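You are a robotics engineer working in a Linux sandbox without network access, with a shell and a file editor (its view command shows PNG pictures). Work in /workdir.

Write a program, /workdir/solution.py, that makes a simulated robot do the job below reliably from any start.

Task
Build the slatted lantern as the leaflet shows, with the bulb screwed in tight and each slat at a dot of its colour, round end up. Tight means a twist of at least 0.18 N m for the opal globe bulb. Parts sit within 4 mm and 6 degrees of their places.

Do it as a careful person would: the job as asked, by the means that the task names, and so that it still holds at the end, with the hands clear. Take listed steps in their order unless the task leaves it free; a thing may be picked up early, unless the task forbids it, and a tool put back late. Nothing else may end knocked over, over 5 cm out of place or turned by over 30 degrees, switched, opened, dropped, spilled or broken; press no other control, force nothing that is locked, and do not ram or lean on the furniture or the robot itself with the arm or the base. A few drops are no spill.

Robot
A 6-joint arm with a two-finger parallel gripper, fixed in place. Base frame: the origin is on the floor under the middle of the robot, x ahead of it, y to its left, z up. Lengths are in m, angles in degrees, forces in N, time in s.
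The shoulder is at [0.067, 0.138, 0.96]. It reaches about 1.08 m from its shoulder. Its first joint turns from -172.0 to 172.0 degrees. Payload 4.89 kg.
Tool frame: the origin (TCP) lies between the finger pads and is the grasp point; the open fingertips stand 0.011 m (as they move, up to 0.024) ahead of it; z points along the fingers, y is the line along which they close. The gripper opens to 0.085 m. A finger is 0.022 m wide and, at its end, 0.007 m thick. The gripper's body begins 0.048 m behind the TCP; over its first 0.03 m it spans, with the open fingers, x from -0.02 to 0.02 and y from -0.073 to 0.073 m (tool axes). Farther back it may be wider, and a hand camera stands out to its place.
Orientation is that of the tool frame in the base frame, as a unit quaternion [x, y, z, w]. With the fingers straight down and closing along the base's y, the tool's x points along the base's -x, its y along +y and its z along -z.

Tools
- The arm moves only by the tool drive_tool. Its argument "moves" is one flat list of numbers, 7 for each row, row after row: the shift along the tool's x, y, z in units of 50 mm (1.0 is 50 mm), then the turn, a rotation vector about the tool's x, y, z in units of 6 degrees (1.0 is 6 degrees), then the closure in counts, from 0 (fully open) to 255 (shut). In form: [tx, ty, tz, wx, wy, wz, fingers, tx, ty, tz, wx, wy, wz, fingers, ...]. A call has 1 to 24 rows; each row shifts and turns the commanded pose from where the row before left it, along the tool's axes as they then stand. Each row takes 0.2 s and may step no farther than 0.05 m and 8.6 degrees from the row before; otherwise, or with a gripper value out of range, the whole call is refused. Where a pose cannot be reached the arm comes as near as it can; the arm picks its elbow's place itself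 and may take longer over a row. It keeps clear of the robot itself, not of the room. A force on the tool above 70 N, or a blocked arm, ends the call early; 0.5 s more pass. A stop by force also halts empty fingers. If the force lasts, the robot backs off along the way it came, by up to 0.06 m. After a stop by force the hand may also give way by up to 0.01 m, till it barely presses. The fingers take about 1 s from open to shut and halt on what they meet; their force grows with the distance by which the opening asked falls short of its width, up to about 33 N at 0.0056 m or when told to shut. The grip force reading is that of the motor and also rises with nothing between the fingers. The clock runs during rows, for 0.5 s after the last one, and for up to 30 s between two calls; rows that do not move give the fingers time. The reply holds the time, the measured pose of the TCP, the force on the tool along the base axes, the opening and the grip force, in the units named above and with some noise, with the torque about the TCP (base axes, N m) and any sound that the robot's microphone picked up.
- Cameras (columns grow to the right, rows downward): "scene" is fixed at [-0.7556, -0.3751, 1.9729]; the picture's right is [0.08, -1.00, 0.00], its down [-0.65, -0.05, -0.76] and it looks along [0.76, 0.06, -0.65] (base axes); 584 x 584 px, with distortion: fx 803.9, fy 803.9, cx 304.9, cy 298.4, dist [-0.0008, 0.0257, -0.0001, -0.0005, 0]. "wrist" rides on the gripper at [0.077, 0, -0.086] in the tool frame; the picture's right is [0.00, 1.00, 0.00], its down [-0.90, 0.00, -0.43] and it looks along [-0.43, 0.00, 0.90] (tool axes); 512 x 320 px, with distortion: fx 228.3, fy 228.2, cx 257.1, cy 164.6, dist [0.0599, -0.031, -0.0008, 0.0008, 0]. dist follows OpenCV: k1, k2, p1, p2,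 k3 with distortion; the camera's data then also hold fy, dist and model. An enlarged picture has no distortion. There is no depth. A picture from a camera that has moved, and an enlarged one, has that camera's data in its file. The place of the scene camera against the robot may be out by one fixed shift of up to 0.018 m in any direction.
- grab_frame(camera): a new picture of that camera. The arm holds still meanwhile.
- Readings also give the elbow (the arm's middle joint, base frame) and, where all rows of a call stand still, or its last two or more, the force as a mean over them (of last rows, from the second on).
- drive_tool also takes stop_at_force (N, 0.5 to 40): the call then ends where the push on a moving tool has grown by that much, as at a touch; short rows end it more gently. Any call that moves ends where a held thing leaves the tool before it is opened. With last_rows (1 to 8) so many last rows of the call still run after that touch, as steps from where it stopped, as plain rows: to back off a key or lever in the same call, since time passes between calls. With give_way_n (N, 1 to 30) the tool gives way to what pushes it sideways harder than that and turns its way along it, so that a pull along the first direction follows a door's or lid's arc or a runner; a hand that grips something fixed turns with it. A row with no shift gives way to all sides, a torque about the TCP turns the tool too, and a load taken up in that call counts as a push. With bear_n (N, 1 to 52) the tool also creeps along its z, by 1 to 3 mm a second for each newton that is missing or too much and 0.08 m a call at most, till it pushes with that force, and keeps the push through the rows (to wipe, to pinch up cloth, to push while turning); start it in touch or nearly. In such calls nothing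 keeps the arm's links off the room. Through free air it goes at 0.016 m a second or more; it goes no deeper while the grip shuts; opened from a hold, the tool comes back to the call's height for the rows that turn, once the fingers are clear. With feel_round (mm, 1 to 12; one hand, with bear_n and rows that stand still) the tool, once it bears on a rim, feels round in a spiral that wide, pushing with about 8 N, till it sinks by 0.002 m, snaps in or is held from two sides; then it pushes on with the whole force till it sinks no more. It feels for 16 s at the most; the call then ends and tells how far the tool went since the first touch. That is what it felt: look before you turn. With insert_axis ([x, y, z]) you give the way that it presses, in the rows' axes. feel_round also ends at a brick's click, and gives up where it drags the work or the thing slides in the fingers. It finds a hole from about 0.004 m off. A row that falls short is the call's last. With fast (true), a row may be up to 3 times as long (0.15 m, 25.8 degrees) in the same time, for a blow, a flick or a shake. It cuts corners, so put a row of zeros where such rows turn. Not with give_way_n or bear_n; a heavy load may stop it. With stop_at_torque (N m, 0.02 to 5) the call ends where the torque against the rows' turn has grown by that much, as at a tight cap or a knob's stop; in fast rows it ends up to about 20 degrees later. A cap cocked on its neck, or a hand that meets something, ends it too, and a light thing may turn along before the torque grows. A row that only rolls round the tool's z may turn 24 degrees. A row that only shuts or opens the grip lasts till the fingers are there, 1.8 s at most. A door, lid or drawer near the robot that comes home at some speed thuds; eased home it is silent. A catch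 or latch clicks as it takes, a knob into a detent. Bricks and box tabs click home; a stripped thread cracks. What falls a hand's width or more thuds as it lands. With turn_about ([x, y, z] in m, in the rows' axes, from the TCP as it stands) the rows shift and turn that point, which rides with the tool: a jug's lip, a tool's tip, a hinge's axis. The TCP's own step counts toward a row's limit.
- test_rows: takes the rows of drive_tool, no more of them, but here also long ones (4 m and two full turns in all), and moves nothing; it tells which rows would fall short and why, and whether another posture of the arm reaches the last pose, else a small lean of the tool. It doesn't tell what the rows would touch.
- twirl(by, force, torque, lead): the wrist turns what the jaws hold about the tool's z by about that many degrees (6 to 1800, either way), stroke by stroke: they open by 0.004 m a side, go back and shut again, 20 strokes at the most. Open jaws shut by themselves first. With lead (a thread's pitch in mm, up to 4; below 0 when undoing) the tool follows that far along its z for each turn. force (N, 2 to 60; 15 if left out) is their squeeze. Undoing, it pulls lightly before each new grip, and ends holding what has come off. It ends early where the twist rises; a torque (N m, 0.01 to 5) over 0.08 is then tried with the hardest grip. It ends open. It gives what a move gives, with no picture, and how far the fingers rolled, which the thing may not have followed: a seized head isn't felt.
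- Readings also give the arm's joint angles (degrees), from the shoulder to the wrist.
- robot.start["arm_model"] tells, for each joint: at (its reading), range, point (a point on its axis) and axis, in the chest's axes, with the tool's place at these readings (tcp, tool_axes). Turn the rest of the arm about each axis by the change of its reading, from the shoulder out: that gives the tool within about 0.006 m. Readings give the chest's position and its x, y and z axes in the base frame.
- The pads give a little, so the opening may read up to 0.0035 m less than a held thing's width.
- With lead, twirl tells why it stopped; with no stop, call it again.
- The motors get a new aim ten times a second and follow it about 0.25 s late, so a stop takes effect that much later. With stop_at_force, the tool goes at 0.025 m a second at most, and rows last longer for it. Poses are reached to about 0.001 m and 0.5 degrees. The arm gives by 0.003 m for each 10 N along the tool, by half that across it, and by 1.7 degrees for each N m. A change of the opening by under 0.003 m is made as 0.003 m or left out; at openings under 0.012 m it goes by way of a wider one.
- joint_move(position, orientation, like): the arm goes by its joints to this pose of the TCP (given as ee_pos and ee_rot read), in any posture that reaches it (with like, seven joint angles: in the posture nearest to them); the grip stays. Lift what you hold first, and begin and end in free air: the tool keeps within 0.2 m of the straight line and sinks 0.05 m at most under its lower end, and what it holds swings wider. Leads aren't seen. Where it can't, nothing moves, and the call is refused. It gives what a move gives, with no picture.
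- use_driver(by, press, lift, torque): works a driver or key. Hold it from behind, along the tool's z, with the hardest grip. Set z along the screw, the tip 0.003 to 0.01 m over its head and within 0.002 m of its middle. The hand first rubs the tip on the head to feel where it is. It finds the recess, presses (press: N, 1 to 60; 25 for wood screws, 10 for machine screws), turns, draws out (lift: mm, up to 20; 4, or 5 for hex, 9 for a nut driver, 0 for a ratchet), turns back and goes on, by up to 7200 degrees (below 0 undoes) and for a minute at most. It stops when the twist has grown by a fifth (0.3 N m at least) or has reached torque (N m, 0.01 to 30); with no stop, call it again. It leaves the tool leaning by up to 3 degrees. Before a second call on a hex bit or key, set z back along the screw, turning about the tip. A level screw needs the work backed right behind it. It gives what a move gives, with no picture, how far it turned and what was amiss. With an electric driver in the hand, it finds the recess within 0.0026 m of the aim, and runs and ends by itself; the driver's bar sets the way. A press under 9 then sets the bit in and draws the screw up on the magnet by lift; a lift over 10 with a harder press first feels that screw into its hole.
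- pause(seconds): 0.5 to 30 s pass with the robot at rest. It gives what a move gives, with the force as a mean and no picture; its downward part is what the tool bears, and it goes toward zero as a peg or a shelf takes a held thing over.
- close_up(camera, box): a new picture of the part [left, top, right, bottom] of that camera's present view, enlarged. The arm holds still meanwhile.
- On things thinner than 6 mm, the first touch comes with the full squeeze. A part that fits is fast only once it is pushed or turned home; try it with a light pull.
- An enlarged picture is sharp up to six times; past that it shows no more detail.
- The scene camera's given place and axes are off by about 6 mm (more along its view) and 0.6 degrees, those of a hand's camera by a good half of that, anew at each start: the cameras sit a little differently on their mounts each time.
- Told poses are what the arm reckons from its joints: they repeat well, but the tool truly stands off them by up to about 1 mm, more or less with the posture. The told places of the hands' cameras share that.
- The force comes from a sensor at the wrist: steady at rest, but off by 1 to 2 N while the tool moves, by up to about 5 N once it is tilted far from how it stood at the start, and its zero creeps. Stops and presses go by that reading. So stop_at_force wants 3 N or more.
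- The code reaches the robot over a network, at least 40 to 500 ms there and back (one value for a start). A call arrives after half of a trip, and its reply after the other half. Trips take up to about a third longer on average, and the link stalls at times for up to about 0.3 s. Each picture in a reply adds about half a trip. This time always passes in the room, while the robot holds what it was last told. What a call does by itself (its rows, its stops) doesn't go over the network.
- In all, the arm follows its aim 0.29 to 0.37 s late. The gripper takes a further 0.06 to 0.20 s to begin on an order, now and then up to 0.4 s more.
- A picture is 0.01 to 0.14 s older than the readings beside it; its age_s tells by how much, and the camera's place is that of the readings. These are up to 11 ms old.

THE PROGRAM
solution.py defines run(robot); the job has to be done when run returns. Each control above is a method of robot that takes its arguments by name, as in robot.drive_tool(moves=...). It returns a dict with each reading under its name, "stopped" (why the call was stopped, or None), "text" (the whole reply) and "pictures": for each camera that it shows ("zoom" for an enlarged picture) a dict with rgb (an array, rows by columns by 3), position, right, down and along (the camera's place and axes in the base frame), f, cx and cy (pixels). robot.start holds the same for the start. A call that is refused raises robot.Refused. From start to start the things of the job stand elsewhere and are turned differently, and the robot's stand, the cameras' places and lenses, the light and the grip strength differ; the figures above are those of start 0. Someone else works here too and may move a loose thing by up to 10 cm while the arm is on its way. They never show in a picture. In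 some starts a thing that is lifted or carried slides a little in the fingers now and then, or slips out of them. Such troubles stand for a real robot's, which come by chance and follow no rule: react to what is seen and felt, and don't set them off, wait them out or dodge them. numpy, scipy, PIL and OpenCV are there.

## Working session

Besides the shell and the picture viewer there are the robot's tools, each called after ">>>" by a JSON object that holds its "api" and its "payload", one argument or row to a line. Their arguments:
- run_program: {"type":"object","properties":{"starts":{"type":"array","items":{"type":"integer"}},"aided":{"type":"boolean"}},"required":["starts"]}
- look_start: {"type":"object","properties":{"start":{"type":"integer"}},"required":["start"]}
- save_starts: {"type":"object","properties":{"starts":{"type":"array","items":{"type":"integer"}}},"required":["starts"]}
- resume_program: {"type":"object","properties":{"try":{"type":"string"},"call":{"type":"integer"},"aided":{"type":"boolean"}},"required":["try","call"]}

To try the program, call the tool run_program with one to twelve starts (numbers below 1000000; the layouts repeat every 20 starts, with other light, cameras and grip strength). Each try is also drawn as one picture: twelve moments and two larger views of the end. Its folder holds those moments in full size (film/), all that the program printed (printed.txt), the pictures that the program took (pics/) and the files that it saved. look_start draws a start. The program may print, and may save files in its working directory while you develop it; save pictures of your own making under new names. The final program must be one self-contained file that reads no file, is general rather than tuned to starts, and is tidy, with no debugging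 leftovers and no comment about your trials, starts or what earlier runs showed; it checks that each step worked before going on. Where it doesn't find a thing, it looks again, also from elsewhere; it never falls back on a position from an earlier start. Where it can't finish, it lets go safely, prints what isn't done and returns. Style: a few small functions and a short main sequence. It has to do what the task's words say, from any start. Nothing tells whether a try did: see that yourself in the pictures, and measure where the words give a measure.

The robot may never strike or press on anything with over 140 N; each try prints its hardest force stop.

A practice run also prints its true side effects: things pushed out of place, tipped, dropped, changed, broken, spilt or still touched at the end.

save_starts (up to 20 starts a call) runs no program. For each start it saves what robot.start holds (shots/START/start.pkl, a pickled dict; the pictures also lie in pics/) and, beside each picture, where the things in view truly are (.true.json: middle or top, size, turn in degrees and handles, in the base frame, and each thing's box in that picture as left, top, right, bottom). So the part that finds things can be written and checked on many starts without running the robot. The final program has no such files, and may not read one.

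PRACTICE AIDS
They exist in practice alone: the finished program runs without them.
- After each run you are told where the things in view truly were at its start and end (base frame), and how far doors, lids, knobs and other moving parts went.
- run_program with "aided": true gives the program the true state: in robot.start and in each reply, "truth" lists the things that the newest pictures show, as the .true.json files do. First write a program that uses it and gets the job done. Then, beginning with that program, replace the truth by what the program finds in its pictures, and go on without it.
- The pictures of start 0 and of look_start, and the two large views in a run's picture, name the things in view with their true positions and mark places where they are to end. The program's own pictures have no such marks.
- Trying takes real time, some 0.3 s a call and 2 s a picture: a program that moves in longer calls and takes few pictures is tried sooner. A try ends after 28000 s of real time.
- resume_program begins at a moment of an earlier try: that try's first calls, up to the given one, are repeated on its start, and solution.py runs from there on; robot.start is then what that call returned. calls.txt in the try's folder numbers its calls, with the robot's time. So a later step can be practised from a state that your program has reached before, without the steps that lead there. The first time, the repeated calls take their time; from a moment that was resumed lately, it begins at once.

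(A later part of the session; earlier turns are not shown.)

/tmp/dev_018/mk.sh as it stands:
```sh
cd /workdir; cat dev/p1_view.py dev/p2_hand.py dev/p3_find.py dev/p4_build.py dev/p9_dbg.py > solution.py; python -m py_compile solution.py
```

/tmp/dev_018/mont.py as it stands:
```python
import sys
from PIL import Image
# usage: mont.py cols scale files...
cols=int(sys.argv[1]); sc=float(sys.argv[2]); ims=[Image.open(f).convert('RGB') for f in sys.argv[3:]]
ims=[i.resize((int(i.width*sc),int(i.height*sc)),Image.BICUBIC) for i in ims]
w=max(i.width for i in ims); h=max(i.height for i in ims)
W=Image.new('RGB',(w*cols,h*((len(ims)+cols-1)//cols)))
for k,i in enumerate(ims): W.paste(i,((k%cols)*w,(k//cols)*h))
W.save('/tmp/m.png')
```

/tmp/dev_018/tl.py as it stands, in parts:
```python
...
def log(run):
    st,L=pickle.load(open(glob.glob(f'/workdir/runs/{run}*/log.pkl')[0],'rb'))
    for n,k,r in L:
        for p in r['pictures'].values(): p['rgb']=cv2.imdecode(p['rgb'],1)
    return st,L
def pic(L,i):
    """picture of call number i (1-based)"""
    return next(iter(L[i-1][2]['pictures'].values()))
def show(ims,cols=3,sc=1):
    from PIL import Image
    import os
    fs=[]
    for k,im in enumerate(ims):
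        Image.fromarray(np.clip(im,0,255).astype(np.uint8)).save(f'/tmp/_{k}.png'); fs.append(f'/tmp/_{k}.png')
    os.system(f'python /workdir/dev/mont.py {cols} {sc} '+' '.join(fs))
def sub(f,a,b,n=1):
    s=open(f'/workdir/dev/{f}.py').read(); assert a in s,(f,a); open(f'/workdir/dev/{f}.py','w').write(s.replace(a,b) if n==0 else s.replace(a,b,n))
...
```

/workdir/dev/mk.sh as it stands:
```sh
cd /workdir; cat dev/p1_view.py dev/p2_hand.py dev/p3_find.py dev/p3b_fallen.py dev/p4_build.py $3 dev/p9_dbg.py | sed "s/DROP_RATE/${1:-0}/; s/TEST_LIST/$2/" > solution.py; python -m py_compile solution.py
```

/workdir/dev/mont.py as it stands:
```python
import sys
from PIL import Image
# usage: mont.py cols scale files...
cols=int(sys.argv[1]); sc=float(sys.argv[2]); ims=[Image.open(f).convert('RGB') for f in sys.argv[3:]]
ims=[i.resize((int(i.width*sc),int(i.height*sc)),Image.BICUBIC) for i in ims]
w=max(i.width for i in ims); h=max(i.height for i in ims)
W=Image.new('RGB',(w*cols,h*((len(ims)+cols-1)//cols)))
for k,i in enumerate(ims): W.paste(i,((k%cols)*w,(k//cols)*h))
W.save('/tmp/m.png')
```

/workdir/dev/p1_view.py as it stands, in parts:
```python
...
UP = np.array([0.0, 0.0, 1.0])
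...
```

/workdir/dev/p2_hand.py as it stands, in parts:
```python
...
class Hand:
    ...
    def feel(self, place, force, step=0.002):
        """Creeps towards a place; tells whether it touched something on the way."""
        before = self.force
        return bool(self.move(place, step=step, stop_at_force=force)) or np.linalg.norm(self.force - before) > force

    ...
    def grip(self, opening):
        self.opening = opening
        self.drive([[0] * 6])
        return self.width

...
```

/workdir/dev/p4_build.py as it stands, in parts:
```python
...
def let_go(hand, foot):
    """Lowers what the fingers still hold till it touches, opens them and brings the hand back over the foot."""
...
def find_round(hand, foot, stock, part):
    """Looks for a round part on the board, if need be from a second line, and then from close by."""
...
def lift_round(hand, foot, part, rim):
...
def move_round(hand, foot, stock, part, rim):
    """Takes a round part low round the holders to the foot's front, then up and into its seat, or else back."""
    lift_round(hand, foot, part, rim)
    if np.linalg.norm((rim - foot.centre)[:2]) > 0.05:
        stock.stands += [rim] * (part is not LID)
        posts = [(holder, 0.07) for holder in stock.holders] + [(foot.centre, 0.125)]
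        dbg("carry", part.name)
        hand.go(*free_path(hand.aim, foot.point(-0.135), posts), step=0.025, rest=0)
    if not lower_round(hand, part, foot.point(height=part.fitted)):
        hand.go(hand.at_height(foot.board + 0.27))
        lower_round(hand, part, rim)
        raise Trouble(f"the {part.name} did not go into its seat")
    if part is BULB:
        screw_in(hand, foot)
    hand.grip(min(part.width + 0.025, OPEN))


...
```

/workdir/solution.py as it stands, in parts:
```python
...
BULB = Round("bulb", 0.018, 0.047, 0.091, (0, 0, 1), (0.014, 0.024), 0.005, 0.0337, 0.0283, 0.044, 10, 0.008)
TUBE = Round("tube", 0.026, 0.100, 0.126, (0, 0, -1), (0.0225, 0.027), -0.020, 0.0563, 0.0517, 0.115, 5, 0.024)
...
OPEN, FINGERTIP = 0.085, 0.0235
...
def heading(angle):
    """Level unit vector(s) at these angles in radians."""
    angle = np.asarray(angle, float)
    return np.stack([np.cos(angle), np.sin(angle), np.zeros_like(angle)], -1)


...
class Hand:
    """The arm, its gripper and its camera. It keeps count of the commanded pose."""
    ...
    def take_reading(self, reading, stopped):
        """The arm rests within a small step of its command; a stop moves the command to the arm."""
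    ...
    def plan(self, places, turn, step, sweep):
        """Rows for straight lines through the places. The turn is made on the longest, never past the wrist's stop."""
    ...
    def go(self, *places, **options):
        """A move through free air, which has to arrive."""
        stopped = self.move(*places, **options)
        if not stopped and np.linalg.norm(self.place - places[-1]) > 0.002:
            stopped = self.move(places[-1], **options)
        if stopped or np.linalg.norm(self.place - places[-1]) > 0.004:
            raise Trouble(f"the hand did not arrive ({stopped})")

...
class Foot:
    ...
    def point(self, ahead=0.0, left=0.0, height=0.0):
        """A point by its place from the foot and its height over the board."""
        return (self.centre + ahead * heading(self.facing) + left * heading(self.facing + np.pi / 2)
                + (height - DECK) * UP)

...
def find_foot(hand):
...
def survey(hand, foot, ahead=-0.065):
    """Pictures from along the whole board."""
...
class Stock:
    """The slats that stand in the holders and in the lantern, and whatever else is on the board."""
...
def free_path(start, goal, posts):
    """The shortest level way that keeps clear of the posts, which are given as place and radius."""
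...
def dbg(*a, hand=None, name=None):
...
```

View /tmp/m.png

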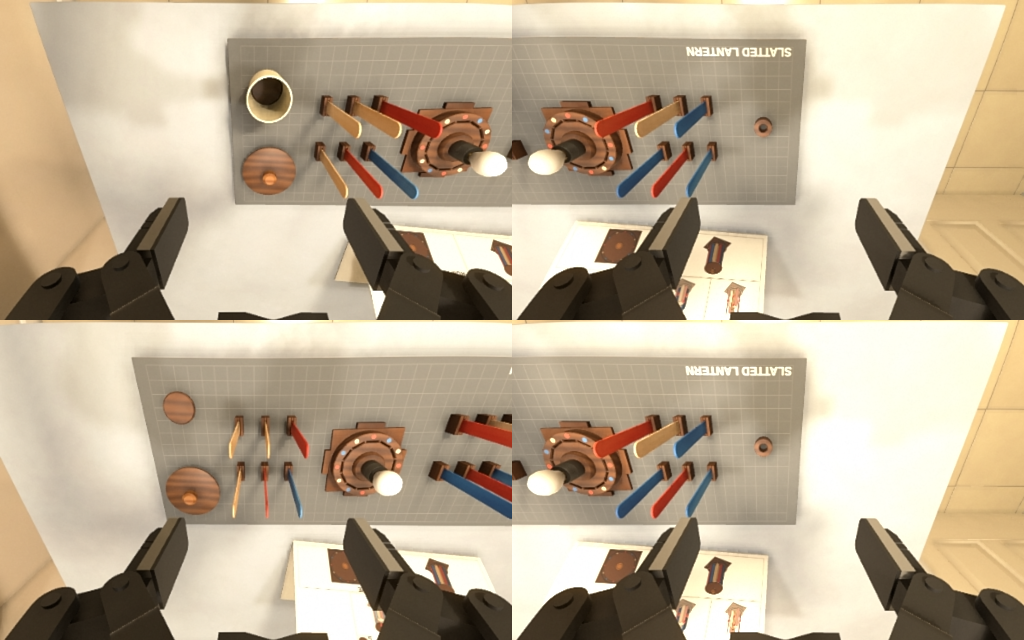

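```bash
cd /workdir; cp dev/p4_build.py dev/old/p4_build_038.py; cp solution.py dev/old/solution_038.py; cat > /tmp/e.py <<'E'
from tl import *
sub('p4_build','''        posts = [(holder, 0.07) for holder in stock.holders] + [(foot.centre, 0.125)]
        dbg("carry", part.name)
        hand.go(*free_path(hand.aim, foot.point(-0.135), posts), step=0.025, rest=0)
''','''        stock.holders = [holder for holder in stock.holders if np.linalg.norm((holder - rim)[:2]) > 0.03]
        posts = [(holder + left * heading(foot.facing + np.pi / 2), max(0.05, part.radius + 0.012))
                 for holder in stock.holders for left in (-0.035, 0.035)] + [(foot.centre, 0.1)]
        dbg("carry", part.name)
        hand.go(*free_path(hand.aim, foot.point(-0.115), posts), step=0.02, rest=0)
''')
E
/tmp/py /tmp/e.py
cat > dev/x_drop.py <<'E'


def run(robot):
    hand = Hand(robot); foot = find_foot(hand); stock = Stock(foot); rng = np.random.default_rng()
    dbg("foot", foot.centre * 1e3, np.degrees(foot.angle), np.degrees(foot.facing), hand.mount[:3] * 1e3, np.degrees(hand.mount[3:]))
    for part in (BULB, TUBE):
        rim = find_round(hand, foot, stock, part)
        lift_round(hand, foot, part, rim)
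        stock.holders = [holder for holder in stock.holders if np.linalg.norm((holder - rim)[:2]) > 0.03]
        posts = [(holder + left * heading(foot.facing + np.pi / 2), 0.05) for holder in stock.holders for left in (-0.035, 0.035)] + [(foot.centre, 0.1)]
        path = list(free_path(hand.aim, foot.point(-0.115), posts))
        top = part.fitted + part.grip + part.entry
        path += [foot.point(-0.115, 0, top), foot.point(0, 0, top)]
        rows = hand.plan(path, hand.aim_turn, 0.02, 8)
        k = rng.integers(1, len(rows) - 2) if part is BULB else rng.integers(len(rows) // 3, len(rows) - 2)
        shut, wide = 255 * (1 - hand.opening / OPEN), 255 * (1 - (part.width + 0.014) / OPEN)
        rows = [[*row, shut if i < k else wide] for i, row in enumerate(rows[:k + 3])]
        for first in (0, max(len(rows) - 20, 0)):
            chunk = rows[:len(rows) - 20] if first == 0 and len(rows) > 20 else rows[first:]
            reading = robot.drive_tool(moves=[float(x) for row in chunk for x in row])
            if len(rows) <= 20: break
        hand.opening = part.width + 0.014
        hand.take_reading(reading, "x")
        at = Rotation.from_euler("z", -foot.facing).apply(hand.place - foot.point())
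        let_go(hand, foot); robot.pause(seconds=3)
        survey(hand, foot); survey(hand, foot, 0.06)
        truth = robot.grab_frame(camera="scene")["truth"]
        for t in truth:
            if part.name in t["name"] and "centre" in t:
                dbg("DROPPED", part.name, at * 1e3, Rotation.from_euler("z", -foot.facing).apply(t["centre"] - foot.point()) * 1e3, t)
E
sh dev/mk.sh 0 "" dev/x_drop.py
```

```text
(no output)
```

>>> {"api": "run_program", "payload": {
  "starts": [0,2,3,5,8,9,12,14],
  "aided": true
}}

```text
start 0: the program ran to its end; ended at 268 s after 126 calls; force stops 0; side effects: none; picture: runs/039_start0/film.png
truly, at the start (base frame, m): diffuser tube middle [0.236, -0.491, 0.809], turned -135.0 degrees; red slat middle [0.651, -0.224, 0.834], turned -45.0 degrees; plain slat middle [0.352, -0.411, 0.834], turned -45.0 degrees; blue slat middle [0.622, -0.254, 0.834], turned -45.0 degrees; red slat middle [0.381, -0.381, 0.834], turned -45.0 degrees; plain slat middle [0.322, -0.44, 0.834], turned -45.0 degrees; blue slat middle [0.681, -0.194, 0.834], turned -45.0 degrees; red slat middle [0.565, -0.197, 0.834], turned -45.0 degrees; plain slat middle [0.378, -0.497, 0.834], turned -45.0 degrees; blue slat middle [0.438, -0.437, 0.834], turned -45.0 degrees; red slat middle [0.408, -0.467, 0.834], turned -45.0 degrees; plain slat middle [0.595, -0.167, 0.834], turned -45.0 degrees; blue slat middle [0.625, -0.138, 0.834], turned -45.0 degrees; lantern lid middle [0.344, -0.588, 0.782], turned -135.0 degrees; opal globe bulb middle [0.713, -0.099, 0.791], turned -135.0 degrees
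truly, at the end (base frame, m): diffuser tube middle [0.394, -0.3, 0.809], turned -135.0 degrees; red slat middle [0.651, -0.224, 0.834], turned -45.0 degrees; plain slat middle [0.351, -0.411, 0.834], turned -45.0 degrees; blue slat middle [0.621, -0.254, 0.834], turned -45.0 degrees; red slat middle [0.381, -0.381, 0.834], turned -45.0 degrees; plain slat middle [0.322, -0.441, 0.834], turned -45.0 degrees; blue slat middle [0.681, -0.195, 0.834], turned -45.0 degrees; red slat middle [0.565, -0.197, 0.834], turned -45.0 degrees; plain slat middle [0.378, -0.497, 0.834], turned -45.0 degrees; blue slat middle [0.438, -0.438, 0.834], turned -45.0 degrees; red slat middle [0.408, -0.468, 0.834], turned -45.0 degrees; plain slat middle [0.595, -0.168, 0.834], turned -45.0 degrees; blue slat middle [0.624, -0.138, 0.834], turned -45.0 degrees; lantern lid middle [0.344, -0.588, 0.782], turned -135.0 degrees; opal globe bulb middle [0.472, -0.228, 0.771], turned 174.0 degrees; lantern foot middle [0.519, -0.335, 0.791], turned -135.0 degrees

start 2: the program ran to its end; ended at 194 s after 127 calls; force stops 0; side effects: none; picture: runs/039_start2/film.png
truly, at the start (base frame, m): diffuser tube middle [0.272, -0.455, 0.809], turned -135.0 degrees; red slat middle [0.687, -0.188, 0.834], turned -45.0 degrees; plain slat middle [0.387, -0.375, 0.834], turned -45.0 degrees; blue slat middle [0.657, -0.218, 0.834], turned -45.0 degrees; red slat middle [0.417, -0.345, 0.834], turned -45.0 degrees; plain slat middle [0.357, -0.405, 0.834], turned -45.0 degrees; blue slat middle [0.717, -0.159, 0.834], turned -45.0 degrees; red slat middle [0.601, -0.162, 0.834], turned -45.0 degrees; plain slat middle [0.414, -0.461, 0.834], turned -45.0 degrees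; blue slat middle [0.473, -0.402, 0.834], turned -45.0 degrees; red slat middle [0.444, -0.432, 0.834], turned -45.0 degrees; plain slat middle [0.63, -0.132, 0.834], turned -45.0 degrees; blue slat middle [0.66, -0.102, 0.834], turned -45.0 degrees; lantern lid middle [0.379, -0.553, 0.782], turned -135.0 degrees; opal globe bulb middle [0.748, -0.063, 0.791], turned -135.0 degrees; lantern foot middle [0.554, -0.3, 0.791], turned -135.0 degrees
truly, at the end (base frame, m): diffuser tube middle [0.464, -0.225, 0.809], turned -135.0 degrees; red slat middle [0.687, -0.189, 0.834], turned -45.0 degrees; plain slat middle [0.387, -0.376, 0.834], turned -45.0 degrees; blue slat middle [0.657, -0.219, 0.834], turned -45.0 degrees; red slat middle [0.416, -0.346, 0.834], turned -45.0 degrees; plain slat middle [0.357, -0.405, 0.834], turned -45.0 degrees; blue slat middle [0.716, -0.159, 0.834], turned -45.0 degrees; red slat middle [0.6, -0.162, 0.834], turned -45.0 degrees; plain slat middle [0.414, -0.462, 0.834], turned -45.0 degrees; blue slat middle [0.473, -0.402, 0.834], turned -45.0 degrees; red slat middle [0.443, -0.432, 0.834], turned -45.0 degrees; plain slat middle [0.63, -0.132, 0.834], turned -45.0 degrees; blue slat middle [0.66, -0.103, 0.834], turned -45.0 degrees; lantern lid middle [0.379, -0.553, 0.782], turned -135.0 degrees; opal globe bulb middle [0.547, -0.106, 0.771], turned -52.0 degrees; lantern foot middle [0.554, -0.3, 0.791], turned -135.0 degrees

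start 3: the program ran to its end; ended at 210 s after 128 calls; force stops 0; side effects: sl bulb on the floor; picture: runs/039_start3/film.png
truly, at the start (base frame, m): diffuser tube middle [0.378, -0.42, 0.809], turned -135.0 degrees; red slat middle [0.793, -0.153, 0.834], turned -45.0 degrees; plain slat middle [0.493, -0.34, 0.834], turned -45.0 degrees; blue slat middle [0.763, -0.183, 0.834], turned -45.0 degrees; red slat middle [0.523, -0.31, 0.834], turned -45.0 degrees; plain slat middle [0.463, -0.37, 0.834], turned -45.0 degrees; blue slat middle [0.823, -0.123, 0.834], turned -45.0 degrees; red slat middle [0.707, -0.126, 0.834], turned -45.0 degrees; plain slat middle [0.52, -0.426, 0.834], turned -45.0 degrees; blue slat middle [0.579, -0.367, 0.834], turned -45.0 degrees; red slat middle [0.55, -0.396, 0.834], turned -45.0 degrees; plain slat middle [0.736, -0.097, 0.834], turned -45.0 degrees; blue slat middle [0.766, -0.067, 0.834], turned -45.0 degrees; lantern lid middle [0.485, -0.518, 0.782], turned -135.0 degrees; opal globe bulb middle [0.855, -0.028, 0.791], turned -135.0 degrees
truly, at the end (base frame, m): diffuser tube middle [0.566, -0.3, 0.787], turned 27.0 degrees; red slat middle [0.793, -0.153, 0.834], turned -45.0 degrees; plain slat middle [0.493, -0.34, 0.834], turned -45.0 degrees; blue slat middle [0.763, -0.183, 0.834], turned -45.0 degrees; red slat middle [0.523, -0.31, 0.834], turned -45.0 degrees; plain slat middle [0.463, -0.37, 0.834], turned -45.0 degrees; blue slat middle [0.822, -0.124, 0.834], turned -45.0 degrees; red slat middle [0.706, -0.127, 0.834], turned -45.0 degrees; plain slat middle [0.52, -0.426, 0.834], turned -45.0 degrees; blue slat middle [0.579, -0.367, 0.834], turned -45.0 degrees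; red slat middle [0.549, -0.397, 0.834], turned -45.0 degrees; plain slat middle [0.736, -0.097, 0.834], turned -45.0 degrees; blue slat middle [0.766, -0.067, 0.834], turned -45.0 degrees; lantern lid middle [0.485, -0.518, 0.782], turned -135.0 degrees; opal globe bulb middle [0.404, -0.256, 0.012], turned 38.0 degrees; slatted lantern leaflet middle [0.837, -0.513, 0.873], turned -129.0 degrees

start 5: the program ran to its end; ended at 224 s after 127 calls; force stops 0; side effects: none; picture: runs/039_start5/film.png
truly, at the start (base frame, m): diffuser tube middle [0.342, -0.597, 0.809], turned -135.0 degrees; red slat middle [0.758, -0.33, 0.834], turned -45.0 degrees; plain slat middle [0.458, -0.517, 0.834], turned -45.0 degrees; blue slat middle [0.728, -0.36, 0.834], turned -45.0 degrees; red slat middle [0.487, -0.487, 0.834], turned -45.0 degrees; plain slat middle [0.428, -0.546, 0.834], turned -45.0 degrees; blue slat middle [0.787, -0.3, 0.834], turned -45.0 degrees; red slat middle [0.671, -0.303, 0.834], turned -45.0 degrees; plain slat middle [0.485, -0.603, 0.834], turned -45.0 degrees; blue slat middle [0.544, -0.544, 0.834], turned -45.0 degrees; red slat middle [0.514, -0.573, 0.834], turned -45.0 degrees; plain slat middle [0.701, -0.273, 0.834], turned -45.0 degrees; blue slat middle [0.731, -0.244, 0.834], turned -45.0 degrees; lantern lid middle [0.45, -0.694, 0.782], turned -135.0 degrees; opal globe bulb middle [0.819, -0.205, 0.791], turned -135.0 degrees; lantern foot middle [0.625, -0.441, 0.791], turned -135.0 degrees
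truly, at the end (base frame, m): diffuser tube middle [0.528, -0.377, 0.809], turned -144.0 degrees; red slat middle [0.757, -0.33, 0.834], turned -45.0 degrees; plain slat middle [0.457, -0.517, 0.834], turned -45.0 degrees; blue slat middle [0.727, -0.36, 0.834], turned -45.0 degrees; red slat middle [0.487, -0.487, 0.834], turned -45.0 degrees; plain slat middle [0.428, -0.547, 0.834], turned -45.0 degrees; blue slat middle [0.787, -0.301, 0.834], turned -45.0 degrees; red slat middle [0.671, -0.304, 0.834], turned -45.0 degrees; plain slat middle [0.484, -0.603, 0.834], turned -45.0 degrees; blue slat middle [0.544, -0.544, 0.834], turned -45.0 degrees; red slat middle [0.514, -0.574, 0.834], turned -45.0 degrees; plain slat middle [0.701, -0.274, 0.834], turned -45.0 degrees; blue slat middle [0.73, -0.244, 0.834], turned -45.0 degrees; lantern lid middle [0.45, -0.694, 0.782], turned -135.0 degrees; opal globe bulb middle [0.572, -0.32, 0.771], turned -82.0 degrees; lantern foot middle [0.625, -0.441, 0.791], turned -135.0 degrees

start 8: the program ran to its end; ended at 206 s after 127 calls; force stops 0; side effects: none; picture: runs/039_start8/film.png
truly, at the start (base frame, m): diffuser tube middle [0.377, -0.491, 0.809], turned -135.0 degrees; red slat middle [0.793, -0.224, 0.834], turned -45.0 degrees; plain slat middle [0.493, -0.411, 0.834], turned -45.0 degrees; blue slat middle [0.763, -0.254, 0.834], turned -45.0 degrees; red slat middle [0.523, -0.381, 0.834], turned -45.0 degrees; plain slat middle [0.463, -0.44, 0.834], turned -45.0 degrees; blue slat middle [0.823, -0.194, 0.834], turned -45.0 degrees; red slat middle [0.707, -0.197, 0.834], turned -45.0 degrees; plain slat middle [0.52, -0.497, 0.834], turned -45.0 degrees;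 blue slat middle [0.579, -0.438, 0.834], turned -45.0 degrees; red slat middle [0.55, -0.467, 0.834], turned -45.0 degrees; plain slat middle [0.736, -0.167, 0.834], turned -45.0 degrees; blue slat middle [0.766, -0.138, 0.834], turned -45.0 degrees; lantern lid middle [0.485, -0.588, 0.782], turned -135.0 degrees; opal globe bulb middle [0.854, -0.099, 0.791], turned -135.0 degrees
truly, at the end (base frame, m): diffuser tube middle [0.578, -0.254, 0.809], turned -135.0 degrees; red slat middle [0.793, -0.224, 0.834], turned -45.0 degrees; plain slat middle [0.493, -0.411, 0.834], turned -45.0 degrees; blue slat middle [0.763, -0.254, 0.834], turned -45.0 degrees; red slat middle [0.522, -0.381, 0.834], turned -45.0 degrees; plain slat middle [0.463, -0.441, 0.834], turned -45.0 degrees; blue slat middle [0.822, -0.195, 0.834], turned -45.0 degrees; red slat middle [0.706, -0.197, 0.834], turned -45.0 degrees; plain slat middle [0.52, -0.497, 0.834], turned -45.0 degrees; blue slat middle [0.579, -0.438, 0.834], turned -45.0 degrees; red slat middle [0.549, -0.468, 0.834], turned -45.0 degrees; plain slat middle [0.736, -0.168, 0.834], turned -45.0 degrees; blue slat middle [0.766, -0.138, 0.834], turned -45.0 degrees; lantern lid middle [0.485, -0.588, 0.782], turned -135.0 degrees; opal globe bulb middle [0.718, -0.12, 0.772], turned 159.0 degrees; slatted lantern leaflet middle [0.829, -0.58, 0.873], turned -141.0 degrees

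start 9: the program ran to its end; ended at 236 s after 127 calls; force stops 0; side effects: none; picture: runs/039_start9/film.png
truly, at the start (base frame, m): diffuser tube middle [0.378, -0.42, 0.809], turned -135.0 degrees; red slat middle [0.793, -0.153, 0.834], turned -45.0 degrees; plain slat middle [0.493, -0.34, 0.834], turned -45.0 degrees; blue slat middle [0.763, -0.183, 0.834], turned -45.0 degrees; red slat middle [0.523, -0.31, 0.834], turned -45.0 degrees; plain slat middle [0.463, -0.37, 0.834], turned -45.0 degrees; blue slat middle [0.823, -0.123, 0.834], turned -45.0 degrees; red slat middle [0.707, -0.126, 0.834], turned -45.0 degrees; plain slat middle [0.52, -0.426, 0.834], turned -45.0 degrees; blue slat middle [0.579, -0.367, 0.834], turned -45.0 degrees; red slat middle [0.55, -0.396, 0.834], turned -45.0 degrees; plain slat middle [0.736, -0.097, 0.834], turned -45.0 degrees; blue slat middle [0.766, -0.067, 0.834], turned -45.0 degrees; lantern lid middle [0.485, -0.518, 0.782], turned -135.0 degrees; opal globe bulb middle [0.855, -0.028, 0.791], turned -135.0 degrees; lantern foot middle [0.66, -0.264, 0.791], turned -135.0 degrees
truly, at the end (base frame, m): diffuser tube middle [0.535, -0.226, 0.809], turned -135.0 degrees; red slat middle [0.793, -0.153, 0.834], turned -45.0 degrees; plain slat middle [0.493, -0.34, 0.834], turned -45.0 degrees; blue slat middle [0.763, -0.183, 0.834], turned -45.0 degrees; red slat middle [0.523, -0.31, 0.834], turned -45.0 degrees; plain slat middle [0.463, -0.37, 0.834], turned -45.0 degrees; blue slat middle [0.822, -0.124, 0.834], turned -45.0 degrees; red slat middle [0.706, -0.127, 0.834], turned -45.0 degrees; plain slat middle [0.52, -0.426, 0.834], turned -45.0 degrees; blue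 slat middle [0.579, -0.367, 0.834], turned -45.0 degrees; red slat middle [0.549, -0.397, 0.834], turned -45.0 degrees; plain slat middle [0.736, -0.097, 0.834], turned -45.0 degrees; blue slat middle [0.766, -0.067, 0.834], turned -45.0 degrees; lantern lid middle [0.485, -0.518, 0.782], turned -135.0 degrees; opal globe bulb middle [0.584, -0.193, 0.772], turned -60.0 degrees; lantern foot middle [0.66, -0.264, 0.791], turned -135.0 degrees

start 12: the program ran to its end; ended at 188 s after 126 calls; force stops 0; side effects: none; picture: runs/039_start12/film.png
truly, at the start (base frame, m): diffuser tube middle [0.201, -0.455, 0.809], turned -135.0 degrees; red slat middle [0.616, -0.188, 0.834], turned -45.0 degrees; plain slat middle [0.316, -0.375, 0.834], turned -45.0 degrees; blue slat middle [0.586, -0.218, 0.834], turned -45.0 degrees; red slat middle [0.346, -0.345, 0.834], turned -45.0 degrees; plain slat middle [0.287, -0.405, 0.834], turned -45.0 degrees; blue slat middle [0.646, -0.159, 0.834], turned -45.0 degrees; red slat middle [0.53, -0.162, 0.834], turned -45.0 degrees; plain slat middle [0.343, -0.461, 0.834], turned -45.0 degrees; blue slat middle [0.403, -0.402, 0.834], turned -45.0 degrees; red slat middle [0.373, -0.432, 0.834], turned -45.0 degrees; plain slat middle [0.56, -0.132, 0.834], turned -45.0 degrees; blue slat middle [0.589, -0.102, 0.834], turned -45.0 degrees; lantern lid middle [0.308, -0.553, 0.782], turned -135.0 degrees; opal globe bulb middle [0.678, -0.063, 0.791], turned -135.0 degrees; lantern foot middle [0.484, -0.3, 0.791], turned -135.0 degrees
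truly, at the end (base frame, m): diffuser tube middle [0.346, -0.273, 0.809], turned -135.0 degrees; red slat middle [0.616, -0.189, 0.834], turned -45.0 degrees; plain slat middle [0.316, -0.376, 0.834], turned -45.0 degrees; blue slat middle [0.586, -0.219, 0.834], turned -45.0 degrees; red slat middle [0.346, -0.346, 0.834], turned -45.0 degrees; plain slat middle [0.286, -0.405, 0.834], turned -45.0 degrees; blue slat middle [0.646, -0.159, 0.834], turned -45.0 degrees; red slat middle [0.53, -0.162, 0.834], turned -45.0 degrees; plain slat middle [0.343, -0.462, 0.834], turned -45.0 degrees; blue slat middle [0.402, -0.402, 0.834], turned -45.0 degrees; red slat middle [0.373, -0.432, 0.834], turned -45.0 degrees; plain slat middle [0.559, -0.132, 0.834], turned -45.0 degrees; blue slat middle [0.589, -0.103, 0.834], turned -45.0 degrees; lantern lid middle [0.308, -0.553, 0.782], turned -135.0 degrees; lantern foot middle [0.484, -0.3, 0.791], turned -135.0 degrees

start 14: the program ran to its end; ended at 203 s after 128 calls; force stops 0; side effects: none; picture: runs/039_start14/film.png
truly, at the start (base frame, m): diffuser tube middle [0.271, -0.597, 0.809], turned -135.0 degrees; red slat middle [0.687, -0.33, 0.834], turned -45.0 degrees; plain slat middle [0.387, -0.517, 0.834], turned -45.0 degrees; blue slat middle [0.657, -0.36, 0.834], turned -45.0 degrees; red slat middle [0.417, -0.487, 0.834], turned -45.0 degrees; plain slat middle [0.357, -0.546, 0.834], turned -45.0 degrees; blue slat middle [0.717, -0.3, 0.834], turned -45.0 degrees; red slat middle [0.601, -0.303, 0.834], turned -45.0 degrees; plain slat middle [0.414, -0.603, 0.834], turned -45.0 degrees; blue slat middle [0.473, -0.544, 0.834], turned -45.0 degrees; red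 slat middle [0.444, -0.573, 0.834], turned -45.0 degrees; plain slat middle [0.63, -0.273, 0.834], turned -45.0 degrees; blue slat middle [0.66, -0.244, 0.834], turned -45.0 degrees; lantern lid middle [0.379, -0.694, 0.782], turned -135.0 degrees; opal globe bulb middle [0.748, -0.205, 0.791], turned -135.0 degrees; lantern foot middle [0.554, -0.441, 0.791], turned -135.0 degrees
truly, at the end (base frame, m): diffuser tube middle [0.436, -0.428, 0.788], turned 151.0 degrees; red slat middle [0.686, -0.33, 0.834], turned -45.0 degrees; plain slat middle [0.387, -0.517, 0.834], turned -45.0 degrees; blue slat middle [0.657, -0.36, 0.834], turned -45.0 degrees; red slat middle [0.416, -0.487, 0.834], turned -45.0 degrees; plain slat middle [0.357, -0.547, 0.834], turned -45.0 degrees; blue slat middle [0.716, -0.301, 0.834], turned -45.0 degrees; red slat middle [0.6, -0.304, 0.834], turned -45.0 degrees; plain slat middle [0.413, -0.603, 0.834], turned -45.0 degrees; blue slat middle [0.473, -0.544, 0.834], turned -45.0 degrees; red slat middle [0.443, -0.574, 0.834], turned -45.0 degrees; plain slat middle [0.63, -0.274, 0.834], turned -45.0 degrees; blue slat middle [0.66, -0.244, 0.834], turned -45.0 degrees; lantern lid middle [0.379, -0.694, 0.782], turned -135.0 degrees; opal globe bulb middle [0.497, -0.313, 0.772], turned 158.0 degrees; slatted lantern leaflet middle [0.83, -0.598, 0.873], turned -130.0 degrees
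```

```bash
cd /workdir; grep -H -E 'DROPPED|heard' runs/039*/dbg.txt | sed -E "s/runs.039_//; s/.dbg.txt//; s/'name[^,]*,//; s/'box.*//" | cut -c1-220
```

```text
start0:#72 DROPPED bulb [-115.30 18.25 81.76] [-110.45 42.65 12.96] { 'centre': [0.472, -0.228, 0.771], 'size': [0.034, 0.034, 0.064], 'yaw': 174.0, 'tilt': 77, 'foot_top_z': [0.743, 0.8]}
start0:#126 DROPPED tube [-114.22 -56.42 108.26] [-114.57 -63.42 50.96] { 'centre': [0.394, -0.3, 0.809], 'size': [0.056, 0.056, 0.1], 'yaw': -135.0, 'tilt': 0, 'foot_top_z': [0.759, 0.859]}
start12:#72 DROPPED bulb [-123.67 221.76 82.05] [-124.80 225.72 13.85] { 'centre': [0.555, -0.053, 0.772], 'size': [0.034, 0.034, 0.064], 'yaw': -78.0, 'tilt': 77, 'foot_top_z': [0.742, 0.802]}
start12:#126 DROPPED tube [-117.21 -70.35 110.15] [-117.15 -77.63 50.85] { 'centre': [0.346, -0.273, 0.809], 'size': [0.056, 0.056, 0.1], 'yaw': -135.0, 'tilt': 0, 'foot_top_z': [0.759, 0.859]}
start14:#73 DROPPED bulb [-114.10 1.06 120.81] [-114.94 9.54 32.11] { 'centre': [0.479, -0.353, 0.791], 'size': [0.034, 0.034, 0.064], 'yaw': -134.0, 'tilt': 0, 'foot_top_z': [0.759, 0.823]}
start14:#128 DROPPED tube [-115.30 0.71 184.11] [-92.33 -73.90 29.11] { 'centre': [0.436, -0.428, 0.788], 'size': [0.056, 0.056, 0.1], 'yaw': 151.0, 'tilt': 90, 'foot_top_z': [0.75, 0.825]}
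start2:#73 DROPPED bulb [-57.28 0.32 139.11] [-141.61 130.82 13.11] { 'centre': [0.547, -0.106, 0.771], 'size': [0.034, 0.034, 0.064], 'yaw': -52.0, 'tilt': 77, 'foot_top_z': [0.743, 0.8]}
start2:#127 DROPPED tube [-115.55 -0.27 146.91] [-116.11 -12.01 51.11] { 'centre': [0.464, -0.225, 0.809], 'size': [0.056, 0.056, 0.1], 'yaw': -135.0, 'tilt': 0, 'foot_top_z': [0.759, 0.859]}
start3:#73 DROPPED bulb [-56.39 -0.20 139.90] [-137.93 19.35 12.90] { 'centre': [0.576, -0.154, 0.771], 'size': [0.034, 0.034, 0.064], 'yaw': 135.0, 'tilt': 77, 'foot_top_z': [0.743, 0.8]}
start3:#99 heard thud
start3:#128 DROPPED tube [-76.48 0.50 220.80] [-41.72 -90.91 28.90] { 'centre': [0.566, -0.3, 0.787], 'size': [0.056, 0.056, 0.1], 'yaw': 27.0, 'tilt': 90, 'foot_top_z': [0.759, 0.815]}
start5:#73 DROPPED bulb [-114.74 0.67 81.84] [-122.80 30.93 13.34] { 'centre': [0.56, -0.334, 0.771], 'size': [0.034, 0.034, 0.064], 'yaw': -82.0, 'tilt': 77, 'foot_top_z': [0.743, 0.8]}
start5:#127 DROPPED tube [-116.09 0.74 146.74] [-115.03 -22.10 51.34] { 'centre': [0.528, -0.377, 0.809], 'size': [0.056, 0.056, 0.1], 'yaw': -144.0, 'tilt': 0, 'foot_top_z': [0.759, 0.859]}
start8:#72 DROPPED bulb [-122.23 155.19 81.16] [-110.97 193.02 14.06] { 'centre': [0.718, -0.12, 0.772], 'size': [0.034, 0.034, 0.064], 'yaw': 159.0, 'tilt': 77, 'foot_top_z': [0.742, 0.802]}
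start8:#127 DROPPED tube [-115.81 0.76 202.96] [-115.31 -0.73 51.06] { 'centre': [0.578, -0.254, 0.809], 'size': [0.056, 0.056, 0.1], 'yaw': -135.0, 'tilt': 0, 'foot_top_z': [0.759, 0.859]}
start9:#73 DROPPED bulb [0.68 1.04 139.85] [-105.12 -20.23 14.15] { 'centre': [0.573, -0.203, 0.772], 'size': [0.034, 0.034, 0.064], 'yaw': -58.0, 'tilt': 77, 'foot_top_z': [0.742, 0.803]}
start9:#127 DROPPED tube [-115.26 -55.64 108.85] [-115.76 -63.35 51.15] { 'centre': [0.535, -0.226, 0.809], 'size': [0.056, 0.056, 0.1], 'yaw': -135.0, 'tilt': 0, 'foot_top_z': [0.759, 0.859]}
```

```bash
cd /workdir; grep -l "left the tool" runs/*/calls.txt runs/*/printed.txt runs/*/dbg.txt 2>/dev/null | cut -d/ -f2 | sort -u | tr '\n' ' '; echo; grep -h -A2 -E 'carry bulb|gripped.*w 3[34]\.' runs/0[0-3]*/dbg.txt | grep -c "left the tool"; grep -l 'carry bulb\|twirl' runs/*/dbg.txt | wc -l
cat > /tmp/b.py <<'E'
from tl import *
ims=[]
for s,last,j in (('0',71,2),('2',72,4),('12',71,5),('14',72,2),('3',127,2),('14',127,3)):
    st,L=log('039_start'+s+'/'[:0]) if s not in '1' else None
    idx=[i for i in range(last-26,last+1) if L[i-1][0]=='grab_frame' and L[i-1][1]['camera']=='wrist'][-12:]
    ims.append(pic(L,idx[j if s not in ('12','2') else 1])['rgb'])
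show(ims,2,1.2)
E
/tmp/py /tmp/b.py
```

```text
004_start1 009_start4 017_start1 017_start10 017_start13 017_start15 017_start4 018_start1 018_start10 018_start13 018_start15 019_start15 020_start0 020_start15 020_start2 020_start3 020_start5 021_start0 021_start2 021_start3 022_start0 022_start2 022_start3 022_start5 022_start6 022_start8 023_start6 025_start6 026_start2 026_start5 026_start6 027_start0 027_start4 028_start0 028_start14 029_start1 029_start17 029_start18 029_start19 029_start5 029_start7 031_start17 033_start7 036_start21 036_start27 037_start23 037_start26 037_start29 038_start38 038_start40 
0
86
```

View /tmp/m.png

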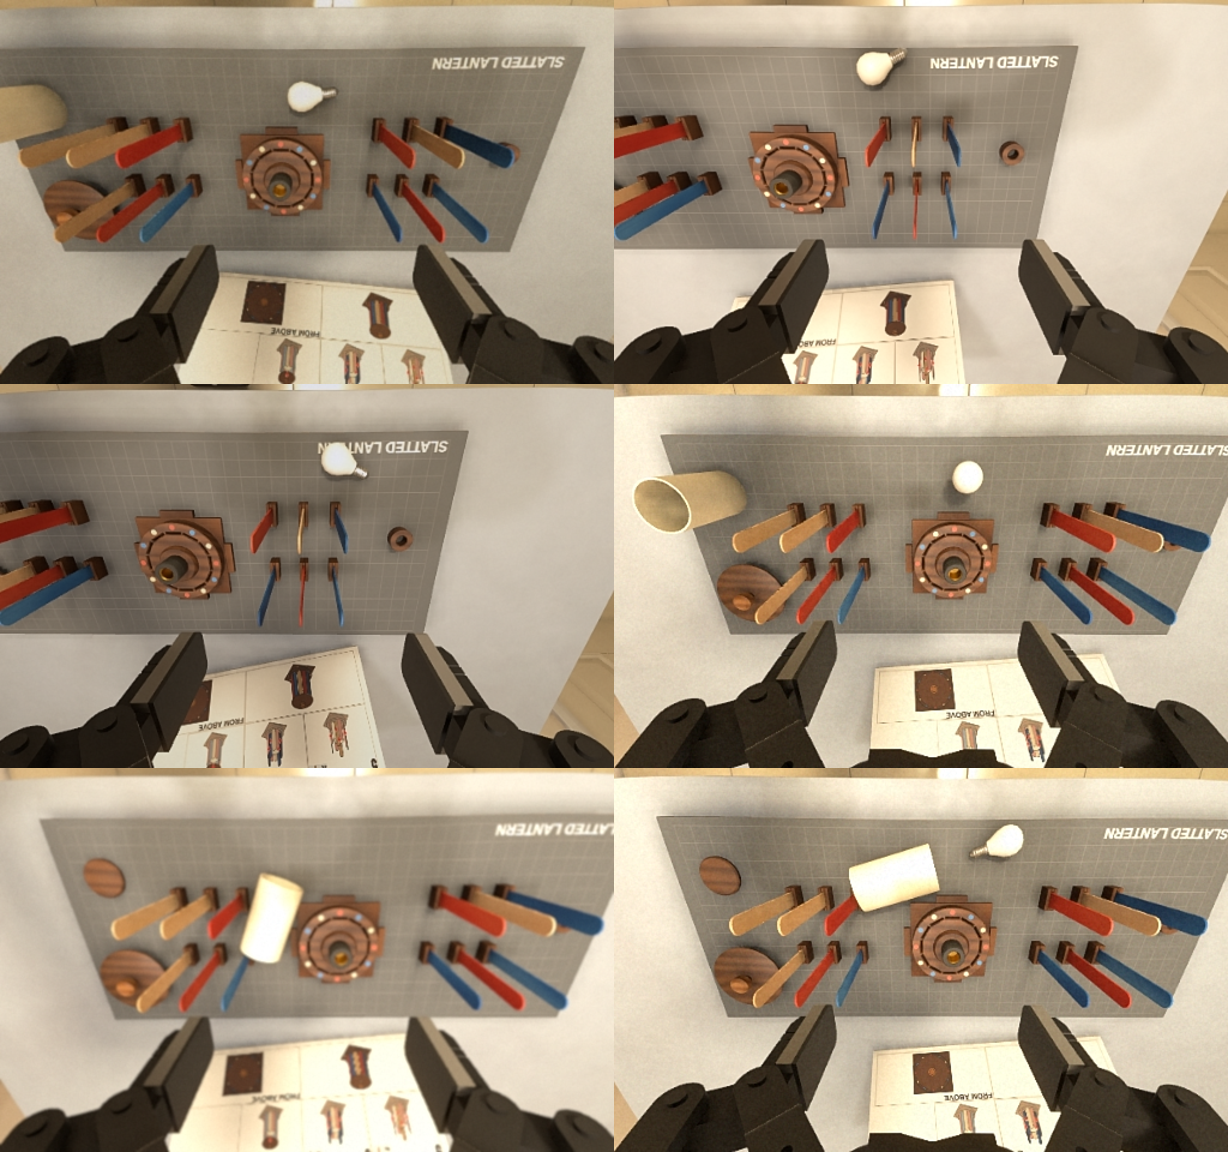

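```bash
cd /workdir; cat > dev/x_many.py <<'E'


def run(robot):
    hand = Hand(robot); foot = find_foot(hand); stock = Stock(foot)
    dbg("foot", foot.centre * 1e3, np.degrees(foot.angle), np.degrees(foot.facing), hand.mount[:3] * 1e3, np.degrees(hand.mount[3:]))
    part = BULB
    rim = find_round(hand, foot, stock, part)
    for k in range(30):
        try:
            lift_round(hand, foot, part, rim)
            up = hand.aim
            hand.go(up - 0.08 * heading(foot.facing), up + 0.04 * UP - 0.08 * heading(foot.facing), up + 0.04 * UP, up, step=0.02)
            hand.feel(rim + part.grip * UP, 5)
            dbg("BACK", k, (hand.place - rim) * 1e3)
            hand.grip(part.width + 0.025)
            hand.go(hand.aim + 0.05 * UP)
        except Trouble as trouble:
            dbg("SLIPPED", k, trouble)
            break
    let_go(hand, foot)
    survey(hand, foot)
E
sh dev/mk.sh 0 "" dev/x_many.py
```

```text
(no output)
```

>>> {"api": "run_program", "payload": {
  "starts": [21,27,38,40]
}}

```text
start 21: the program ran to its end; ended at 682 s after 292 calls; force stops 0; side effects: none; picture: runs/040_start21/film.png
truly, at the start (base frame, m): diffuser tube middle [0.307, -0.562, 0.809], turned -135.0 degrees; red slat middle [0.722, -0.295, 0.834], turned -45.0 degrees; plain slat middle [0.422, -0.481, 0.834], turned -45.0 degrees; blue slat middle [0.692, -0.324, 0.834], turned -45.0 degrees; red slat middle [0.452, -0.452, 0.834], turned -45.0 degrees; plain slat middle [0.393, -0.511, 0.834], turned -45.0 degrees; blue slat middle [0.752, -0.265, 0.834], turned -45.0 degrees; red slat middle [0.636, -0.268, 0.834], turned -45.0 degrees; plain slat middle [0.449, -0.568, 0.834], turned -45.0 degrees; blue slat middle [0.509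, -0.508, 0.834], turned -45.0 degrees; red slat middle [0.479, -0.538, 0.834], turned -45.0 degrees; plain slat middle [0.666, -0.238, 0.834], turned -45.0 degrees; blue slat middle [0.695, -0.208, 0.834], turned -45.0 degrees; lantern lid middle [0.414, -0.659, 0.782], turned -135.0 degrees; opal globe bulb middle [0.784, -0.17, 0.791], turned -135.0 degrees; lantern foot middle [0.59, -0.406, 0.791], turned -135.0 degrees
truly, at the end (base frame, m): diffuser tube middle [0.307, -0.562, 0.809], turned -135.0 degrees; red slat middle [0.722, -0.295, 0.834], turned -45.0 degrees; plain slat middle [0.422, -0.482, 0.834], turned -45.0 degrees; blue slat middle [0.692, -0.325, 0.834], turned -45.0 degrees; red slat middle [0.452, -0.452, 0.834], turned -45.0 degrees; plain slat middle [0.392, -0.511, 0.834], turned -45.0 degrees; blue slat middle [0.752, -0.265, 0.834], turned -45.0 degrees; red slat middle [0.636, -0.268, 0.834], turned -45.0 degrees; plain slat middle [0.449, -0.568, 0.834], turned -45.0 degrees; blue slat middle [0.508, -0.509, 0.834], turned -45.0 degrees; red slat middle [0.479, -0.538, 0.834], turned -45.0 degrees; plain slat middle [0.665, -0.238, 0.834], turned -45.0 degrees; blue slat middle [0.695, -0.209, 0.834], turned -45.0 degrees; lantern lid middle [0.414, -0.659, 0.782], turned -135.0 degrees; opal globe bulb middle [0.784, -0.169, 0.791], turned -135.0 degrees; lantern foot middle [0.59, -0.406, 0.791], turned -135.0 degrees

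start 27: the program ran to its end; ended at 786 s after 292 calls; force stops 0; side effects: none; picture: runs/040_start27/film.png
truly, at the start (base frame, m): diffuser tube middle [0.272, -0.455, 0.809], turned -135.0 degrees; red slat middle [0.687, -0.188, 0.834], turned -45.0 degrees; plain slat middle [0.387, -0.375, 0.834], turned -45.0 degrees; blue slat middle [0.657, -0.218, 0.834], turned -45.0 degrees; red slat middle [0.417, -0.345, 0.834], turned -45.0 degrees; plain slat middle [0.357, -0.405, 0.834], turned -45.0 degrees; blue slat middle [0.717, -0.159, 0.834], turned -45.0 degrees; red slat middle [0.601, -0.162, 0.834], turned -45.0 degrees; plain slat middle [0.414, -0.461, 0.834], turned -45.0 degrees; blue slat middle [0.473, -0.402, 0.834], turned -45.0 degrees; red slat middle [0.444, -0.432, 0.834], turned -45.0 degrees; plain slat middle [0.63, -0.132, 0.834], turned -45.0 degrees; blue slat middle [0.66, -0.102, 0.834], turned -45.0 degrees; lantern lid middle [0.379, -0.553, 0.782], turned -135.0 degrees; opal globe bulb middle [0.748, -0.063, 0.791], turned -135.0 degrees; lantern foot middle [0.554, -0.3, 0.791], turned -135.0 degrees
truly, at the end (base frame, m): diffuser tube middle [0.272, -0.455, 0.809], turned -135.0 degrees; red slat middle [0.687, -0.189, 0.834], turned -45.0 degrees; plain slat middle [0.387, -0.375, 0.834], turned -45.0 degrees; blue slat middle [0.657, -0.219, 0.834], turned -45.0 degrees; red slat middle [0.416, -0.346, 0.834], turned -45.0 degrees; plain slat middle [0.357, -0.405, 0.834], turned -45.0 degrees; blue slat middle [0.716, -0.159, 0.834], turned -45.0 degrees; red slat middle [0.6, -0.162, 0.834], turned -45.0 degrees; blue slat middle [0.473, -0.402, 0.834], turned -45.0 degrees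; plain slat middle [0.63, -0.132, 0.834], turned -45.0 degrees; blue slat middle [0.66, -0.103, 0.834], turned -45.0 degrees; opal globe bulb middle [0.749, -0.063, 0.791], turned -130.0 degrees; lantern foot middle [0.554, -0.3, 0.791], turned -135.0 degrees; grey craft board middle [0.547, -0.293, 0.76], turned -135.0 degrees

start 38: the program ran to its end; ended at 670 s after 292 calls; force stops 0; side effects: none; picture: runs/040_start38/film.png
truly, at the start (base frame, m): diffuser tube middle [0.378, -0.42, 0.809], turned -135.0 degrees; red slat middle [0.793, -0.153, 0.834], turned -45.0 degrees; plain slat middle [0.493, -0.34, 0.834], turned -45.0 degrees; blue slat middle [0.763, -0.183, 0.834], turned -45.0 degrees; red slat middle [0.523, -0.31, 0.834], turned -45.0 degrees; plain slat middle [0.463, -0.37, 0.834], turned -45.0 degrees; blue slat middle [0.823, -0.123, 0.834], turned -45.0 degrees; red slat middle [0.707, -0.126, 0.834], turned -45.0 degrees; plain slat middle [0.52, -0.426, 0.834], turned -45.0 degrees; blue slat middle [0.579, -0.367, 0.834], turned -45.0 degrees; red slat middle [0.55, -0.396, 0.834], turned -45.0 degrees; plain slat middle [0.736, -0.097, 0.834], turned -45.0 degrees; blue slat middle [0.766, -0.067, 0.834], turned -45.0 degrees; lantern lid middle [0.485, -0.518, 0.782], turned -135.0 degrees; opal globe bulb middle [0.855, -0.028, 0.791], turned -135.0 degrees
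truly, at the end (base frame, m): diffuser tube middle [0.378, -0.42, 0.809], turned -135.0 degrees; red slat middle [0.793, -0.153, 0.834], turned -45.0 degrees; plain slat middle [0.493, -0.34, 0.834], turned -45.0 degrees; blue slat middle [0.763, -0.183, 0.834], turned -45.0 degrees; red slat middle [0.523, -0.31, 0.834], turned -45.0 degrees; plain slat middle [0.463, -0.37, 0.834], turned -45.0 degrees; blue slat middle [0.822, -0.124, 0.834], turned -45.0 degrees; red slat middle [0.706, -0.127, 0.834], turned -45.0 degrees; plain slat middle [0.52, -0.426, 0.834], turned -45.0 degrees; blue slat middle [0.579, -0.367, 0.834], turned -45.0 degrees; red slat middle [0.549, -0.397, 0.834], turned -45.0 degrees; plain slat middle [0.736, -0.097, 0.834], turned -45.0 degrees; blue slat middle [0.766, -0.067, 0.834], turned -45.0 degrees; lantern lid middle [0.485, -0.518, 0.782], turned -135.0 degrees; opal globe bulb middle [0.855, -0.028, 0.791], turned -135.0 degrees; lantern foot middle [0.66, -0.264, 0.791], turned -135.0 degrees

start 40: the program ran to its end; ended at 655 s after 292 calls; force stops 0; side effects: none; picture: runs/040_start40/film.png
truly, at the start (base frame, m): diffuser tube middle [0.236, -0.491, 0.809], turned -135.0 degrees; red slat middle [0.652, -0.224, 0.834], turned -45.0 degrees; plain slat middle [0.352, -0.411, 0.834], turned -45.0 degrees; blue slat middle [0.622, -0.254, 0.834], turned -45.0 degrees; red slat middle [0.381, -0.381, 0.834], turned -45.0 degrees; plain slat middle [0.322, -0.44, 0.834], turned -45.0 degrees; blue slat middle [0.681, -0.194, 0.834], turned -45.0 degrees; red slat middle [0.565, -0.197, 0.834], turned -45.0 degrees; plain slat middle [0.379, -0.497, 0.834], turned -45.0 degrees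; blue slat middle [0.438, -0.437, 0.834], turned -45.0 degrees; red slat middle [0.408, -0.467, 0.834], turned -45.0 degrees; plain slat middle [0.595, -0.167, 0.834], turned -45.0 degrees; blue slat middle [0.625, -0.138, 0.834], turned -45.0 degrees; lantern lid middle [0.344, -0.588, 0.782], turned -135.0 degrees; opal globe bulb middle [0.713, -0.099, 0.791], turned -135.0 degrees; lantern foot middle [0.519, -0.335, 0.791], turned -135.0 degrees
truly, at the end (base frame, m): diffuser tube middle [0.236, -0.491, 0.809], turned -135.0 degrees; red slat middle [0.651, -0.224, 0.834], turned -45.0 degrees; plain slat middle [0.351, -0.411, 0.834], turned -45.0 degrees; blue slat middle [0.622, -0.254, 0.834], turned -45.0 degrees; red slat middle [0.381, -0.381, 0.834], turned -45.0 degrees; plain slat middle [0.322, -0.441, 0.834], turned -45.0 degrees; blue slat middle [0.681, -0.194, 0.834], turned -45.0 degrees; red slat middle [0.565, -0.197, 0.834], turned -45.0 degrees; plain slat middle [0.378, -0.497, 0.834], turned -45.0 degrees; blue slat middle [0.438, -0.438, 0.834], turned -45.0 degrees; red slat middle [0.408, -0.467, 0.834], turned -45.0 degrees; plain slat middle [0.595, -0.168, 0.834], turned -45.0 degrees; blue slat middle [0.624, -0.138, 0.834], turned -45.0 degrees; lantern lid middle [0.344, -0.588, 0.782], turned -135.0 degrees; opal globe bulb middle [0.713, -0.098, 0.791], turned -135.0 degrees; lantern foot middle [0.519, -0.335, 0.791], turned -135.0 degrees
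```

```bash
cd /workdir; for d in runs/040*; do echo $d; grep -E 'BACK' $d/dbg.txt | sed -E 's/.*BACK [0-9]+ \[[^ ]+ [^ ]+ ([^ ]+)\]/\1/' | tr '\n' ' '; echo; grep -E 'SLIPPED|heard' $d/dbg.txt | cut -c1-120; done
```

```text
runs/040_start21
4.96 4.56 4.36 4.86 4.96 4.36 4.66 5.16 5.16 19.46 4.26 3.96 22.26 5.26 4.86 4.76 5.36 18.66 5.06 5.16 5.56 5.66 19.76 4.46 5.26 4.56 4.76 5.06 5.36 5.36 
runs/040_start27
5.08 5.28 5.68 5.48 4.88 5.48 5.58 5.78 5.18 5.08 5.38 22.48 5.38 4.88 5.38 5.88 5.88 5.28 4.98 5.28 5.98 4.28 4.98 5.18 5.18 5.78 5.48 5.48 5.38 5.38 
runs/040_start38
5.61 5.91 5.31 5.61 5.31 6.21 4.71 4.41 3.91 4.01 4.91 4.71 5.21 5.11 5.11 5.21 5.31 5.51 5.21 4.31 5.21 4.91 21.01 5.31 5.61 5.11 5.81 6.11 4.91 4.11 
runs/040_start40
5.37 5.07 4.77 4.57 4.37 4.67 5.27 4.87 3.97 3.77 4.67 4.57 4.87 5.07 4.77 5.47 4.77 4.37 5.57 5.87 5.67 5.77 6.07 4.87 18.47 4.57 4.47 5.57 5.47 5.37 
```

```bash
cd /workdir; sh dev/mk.sh 0 ""
```

```text
(no output)
```

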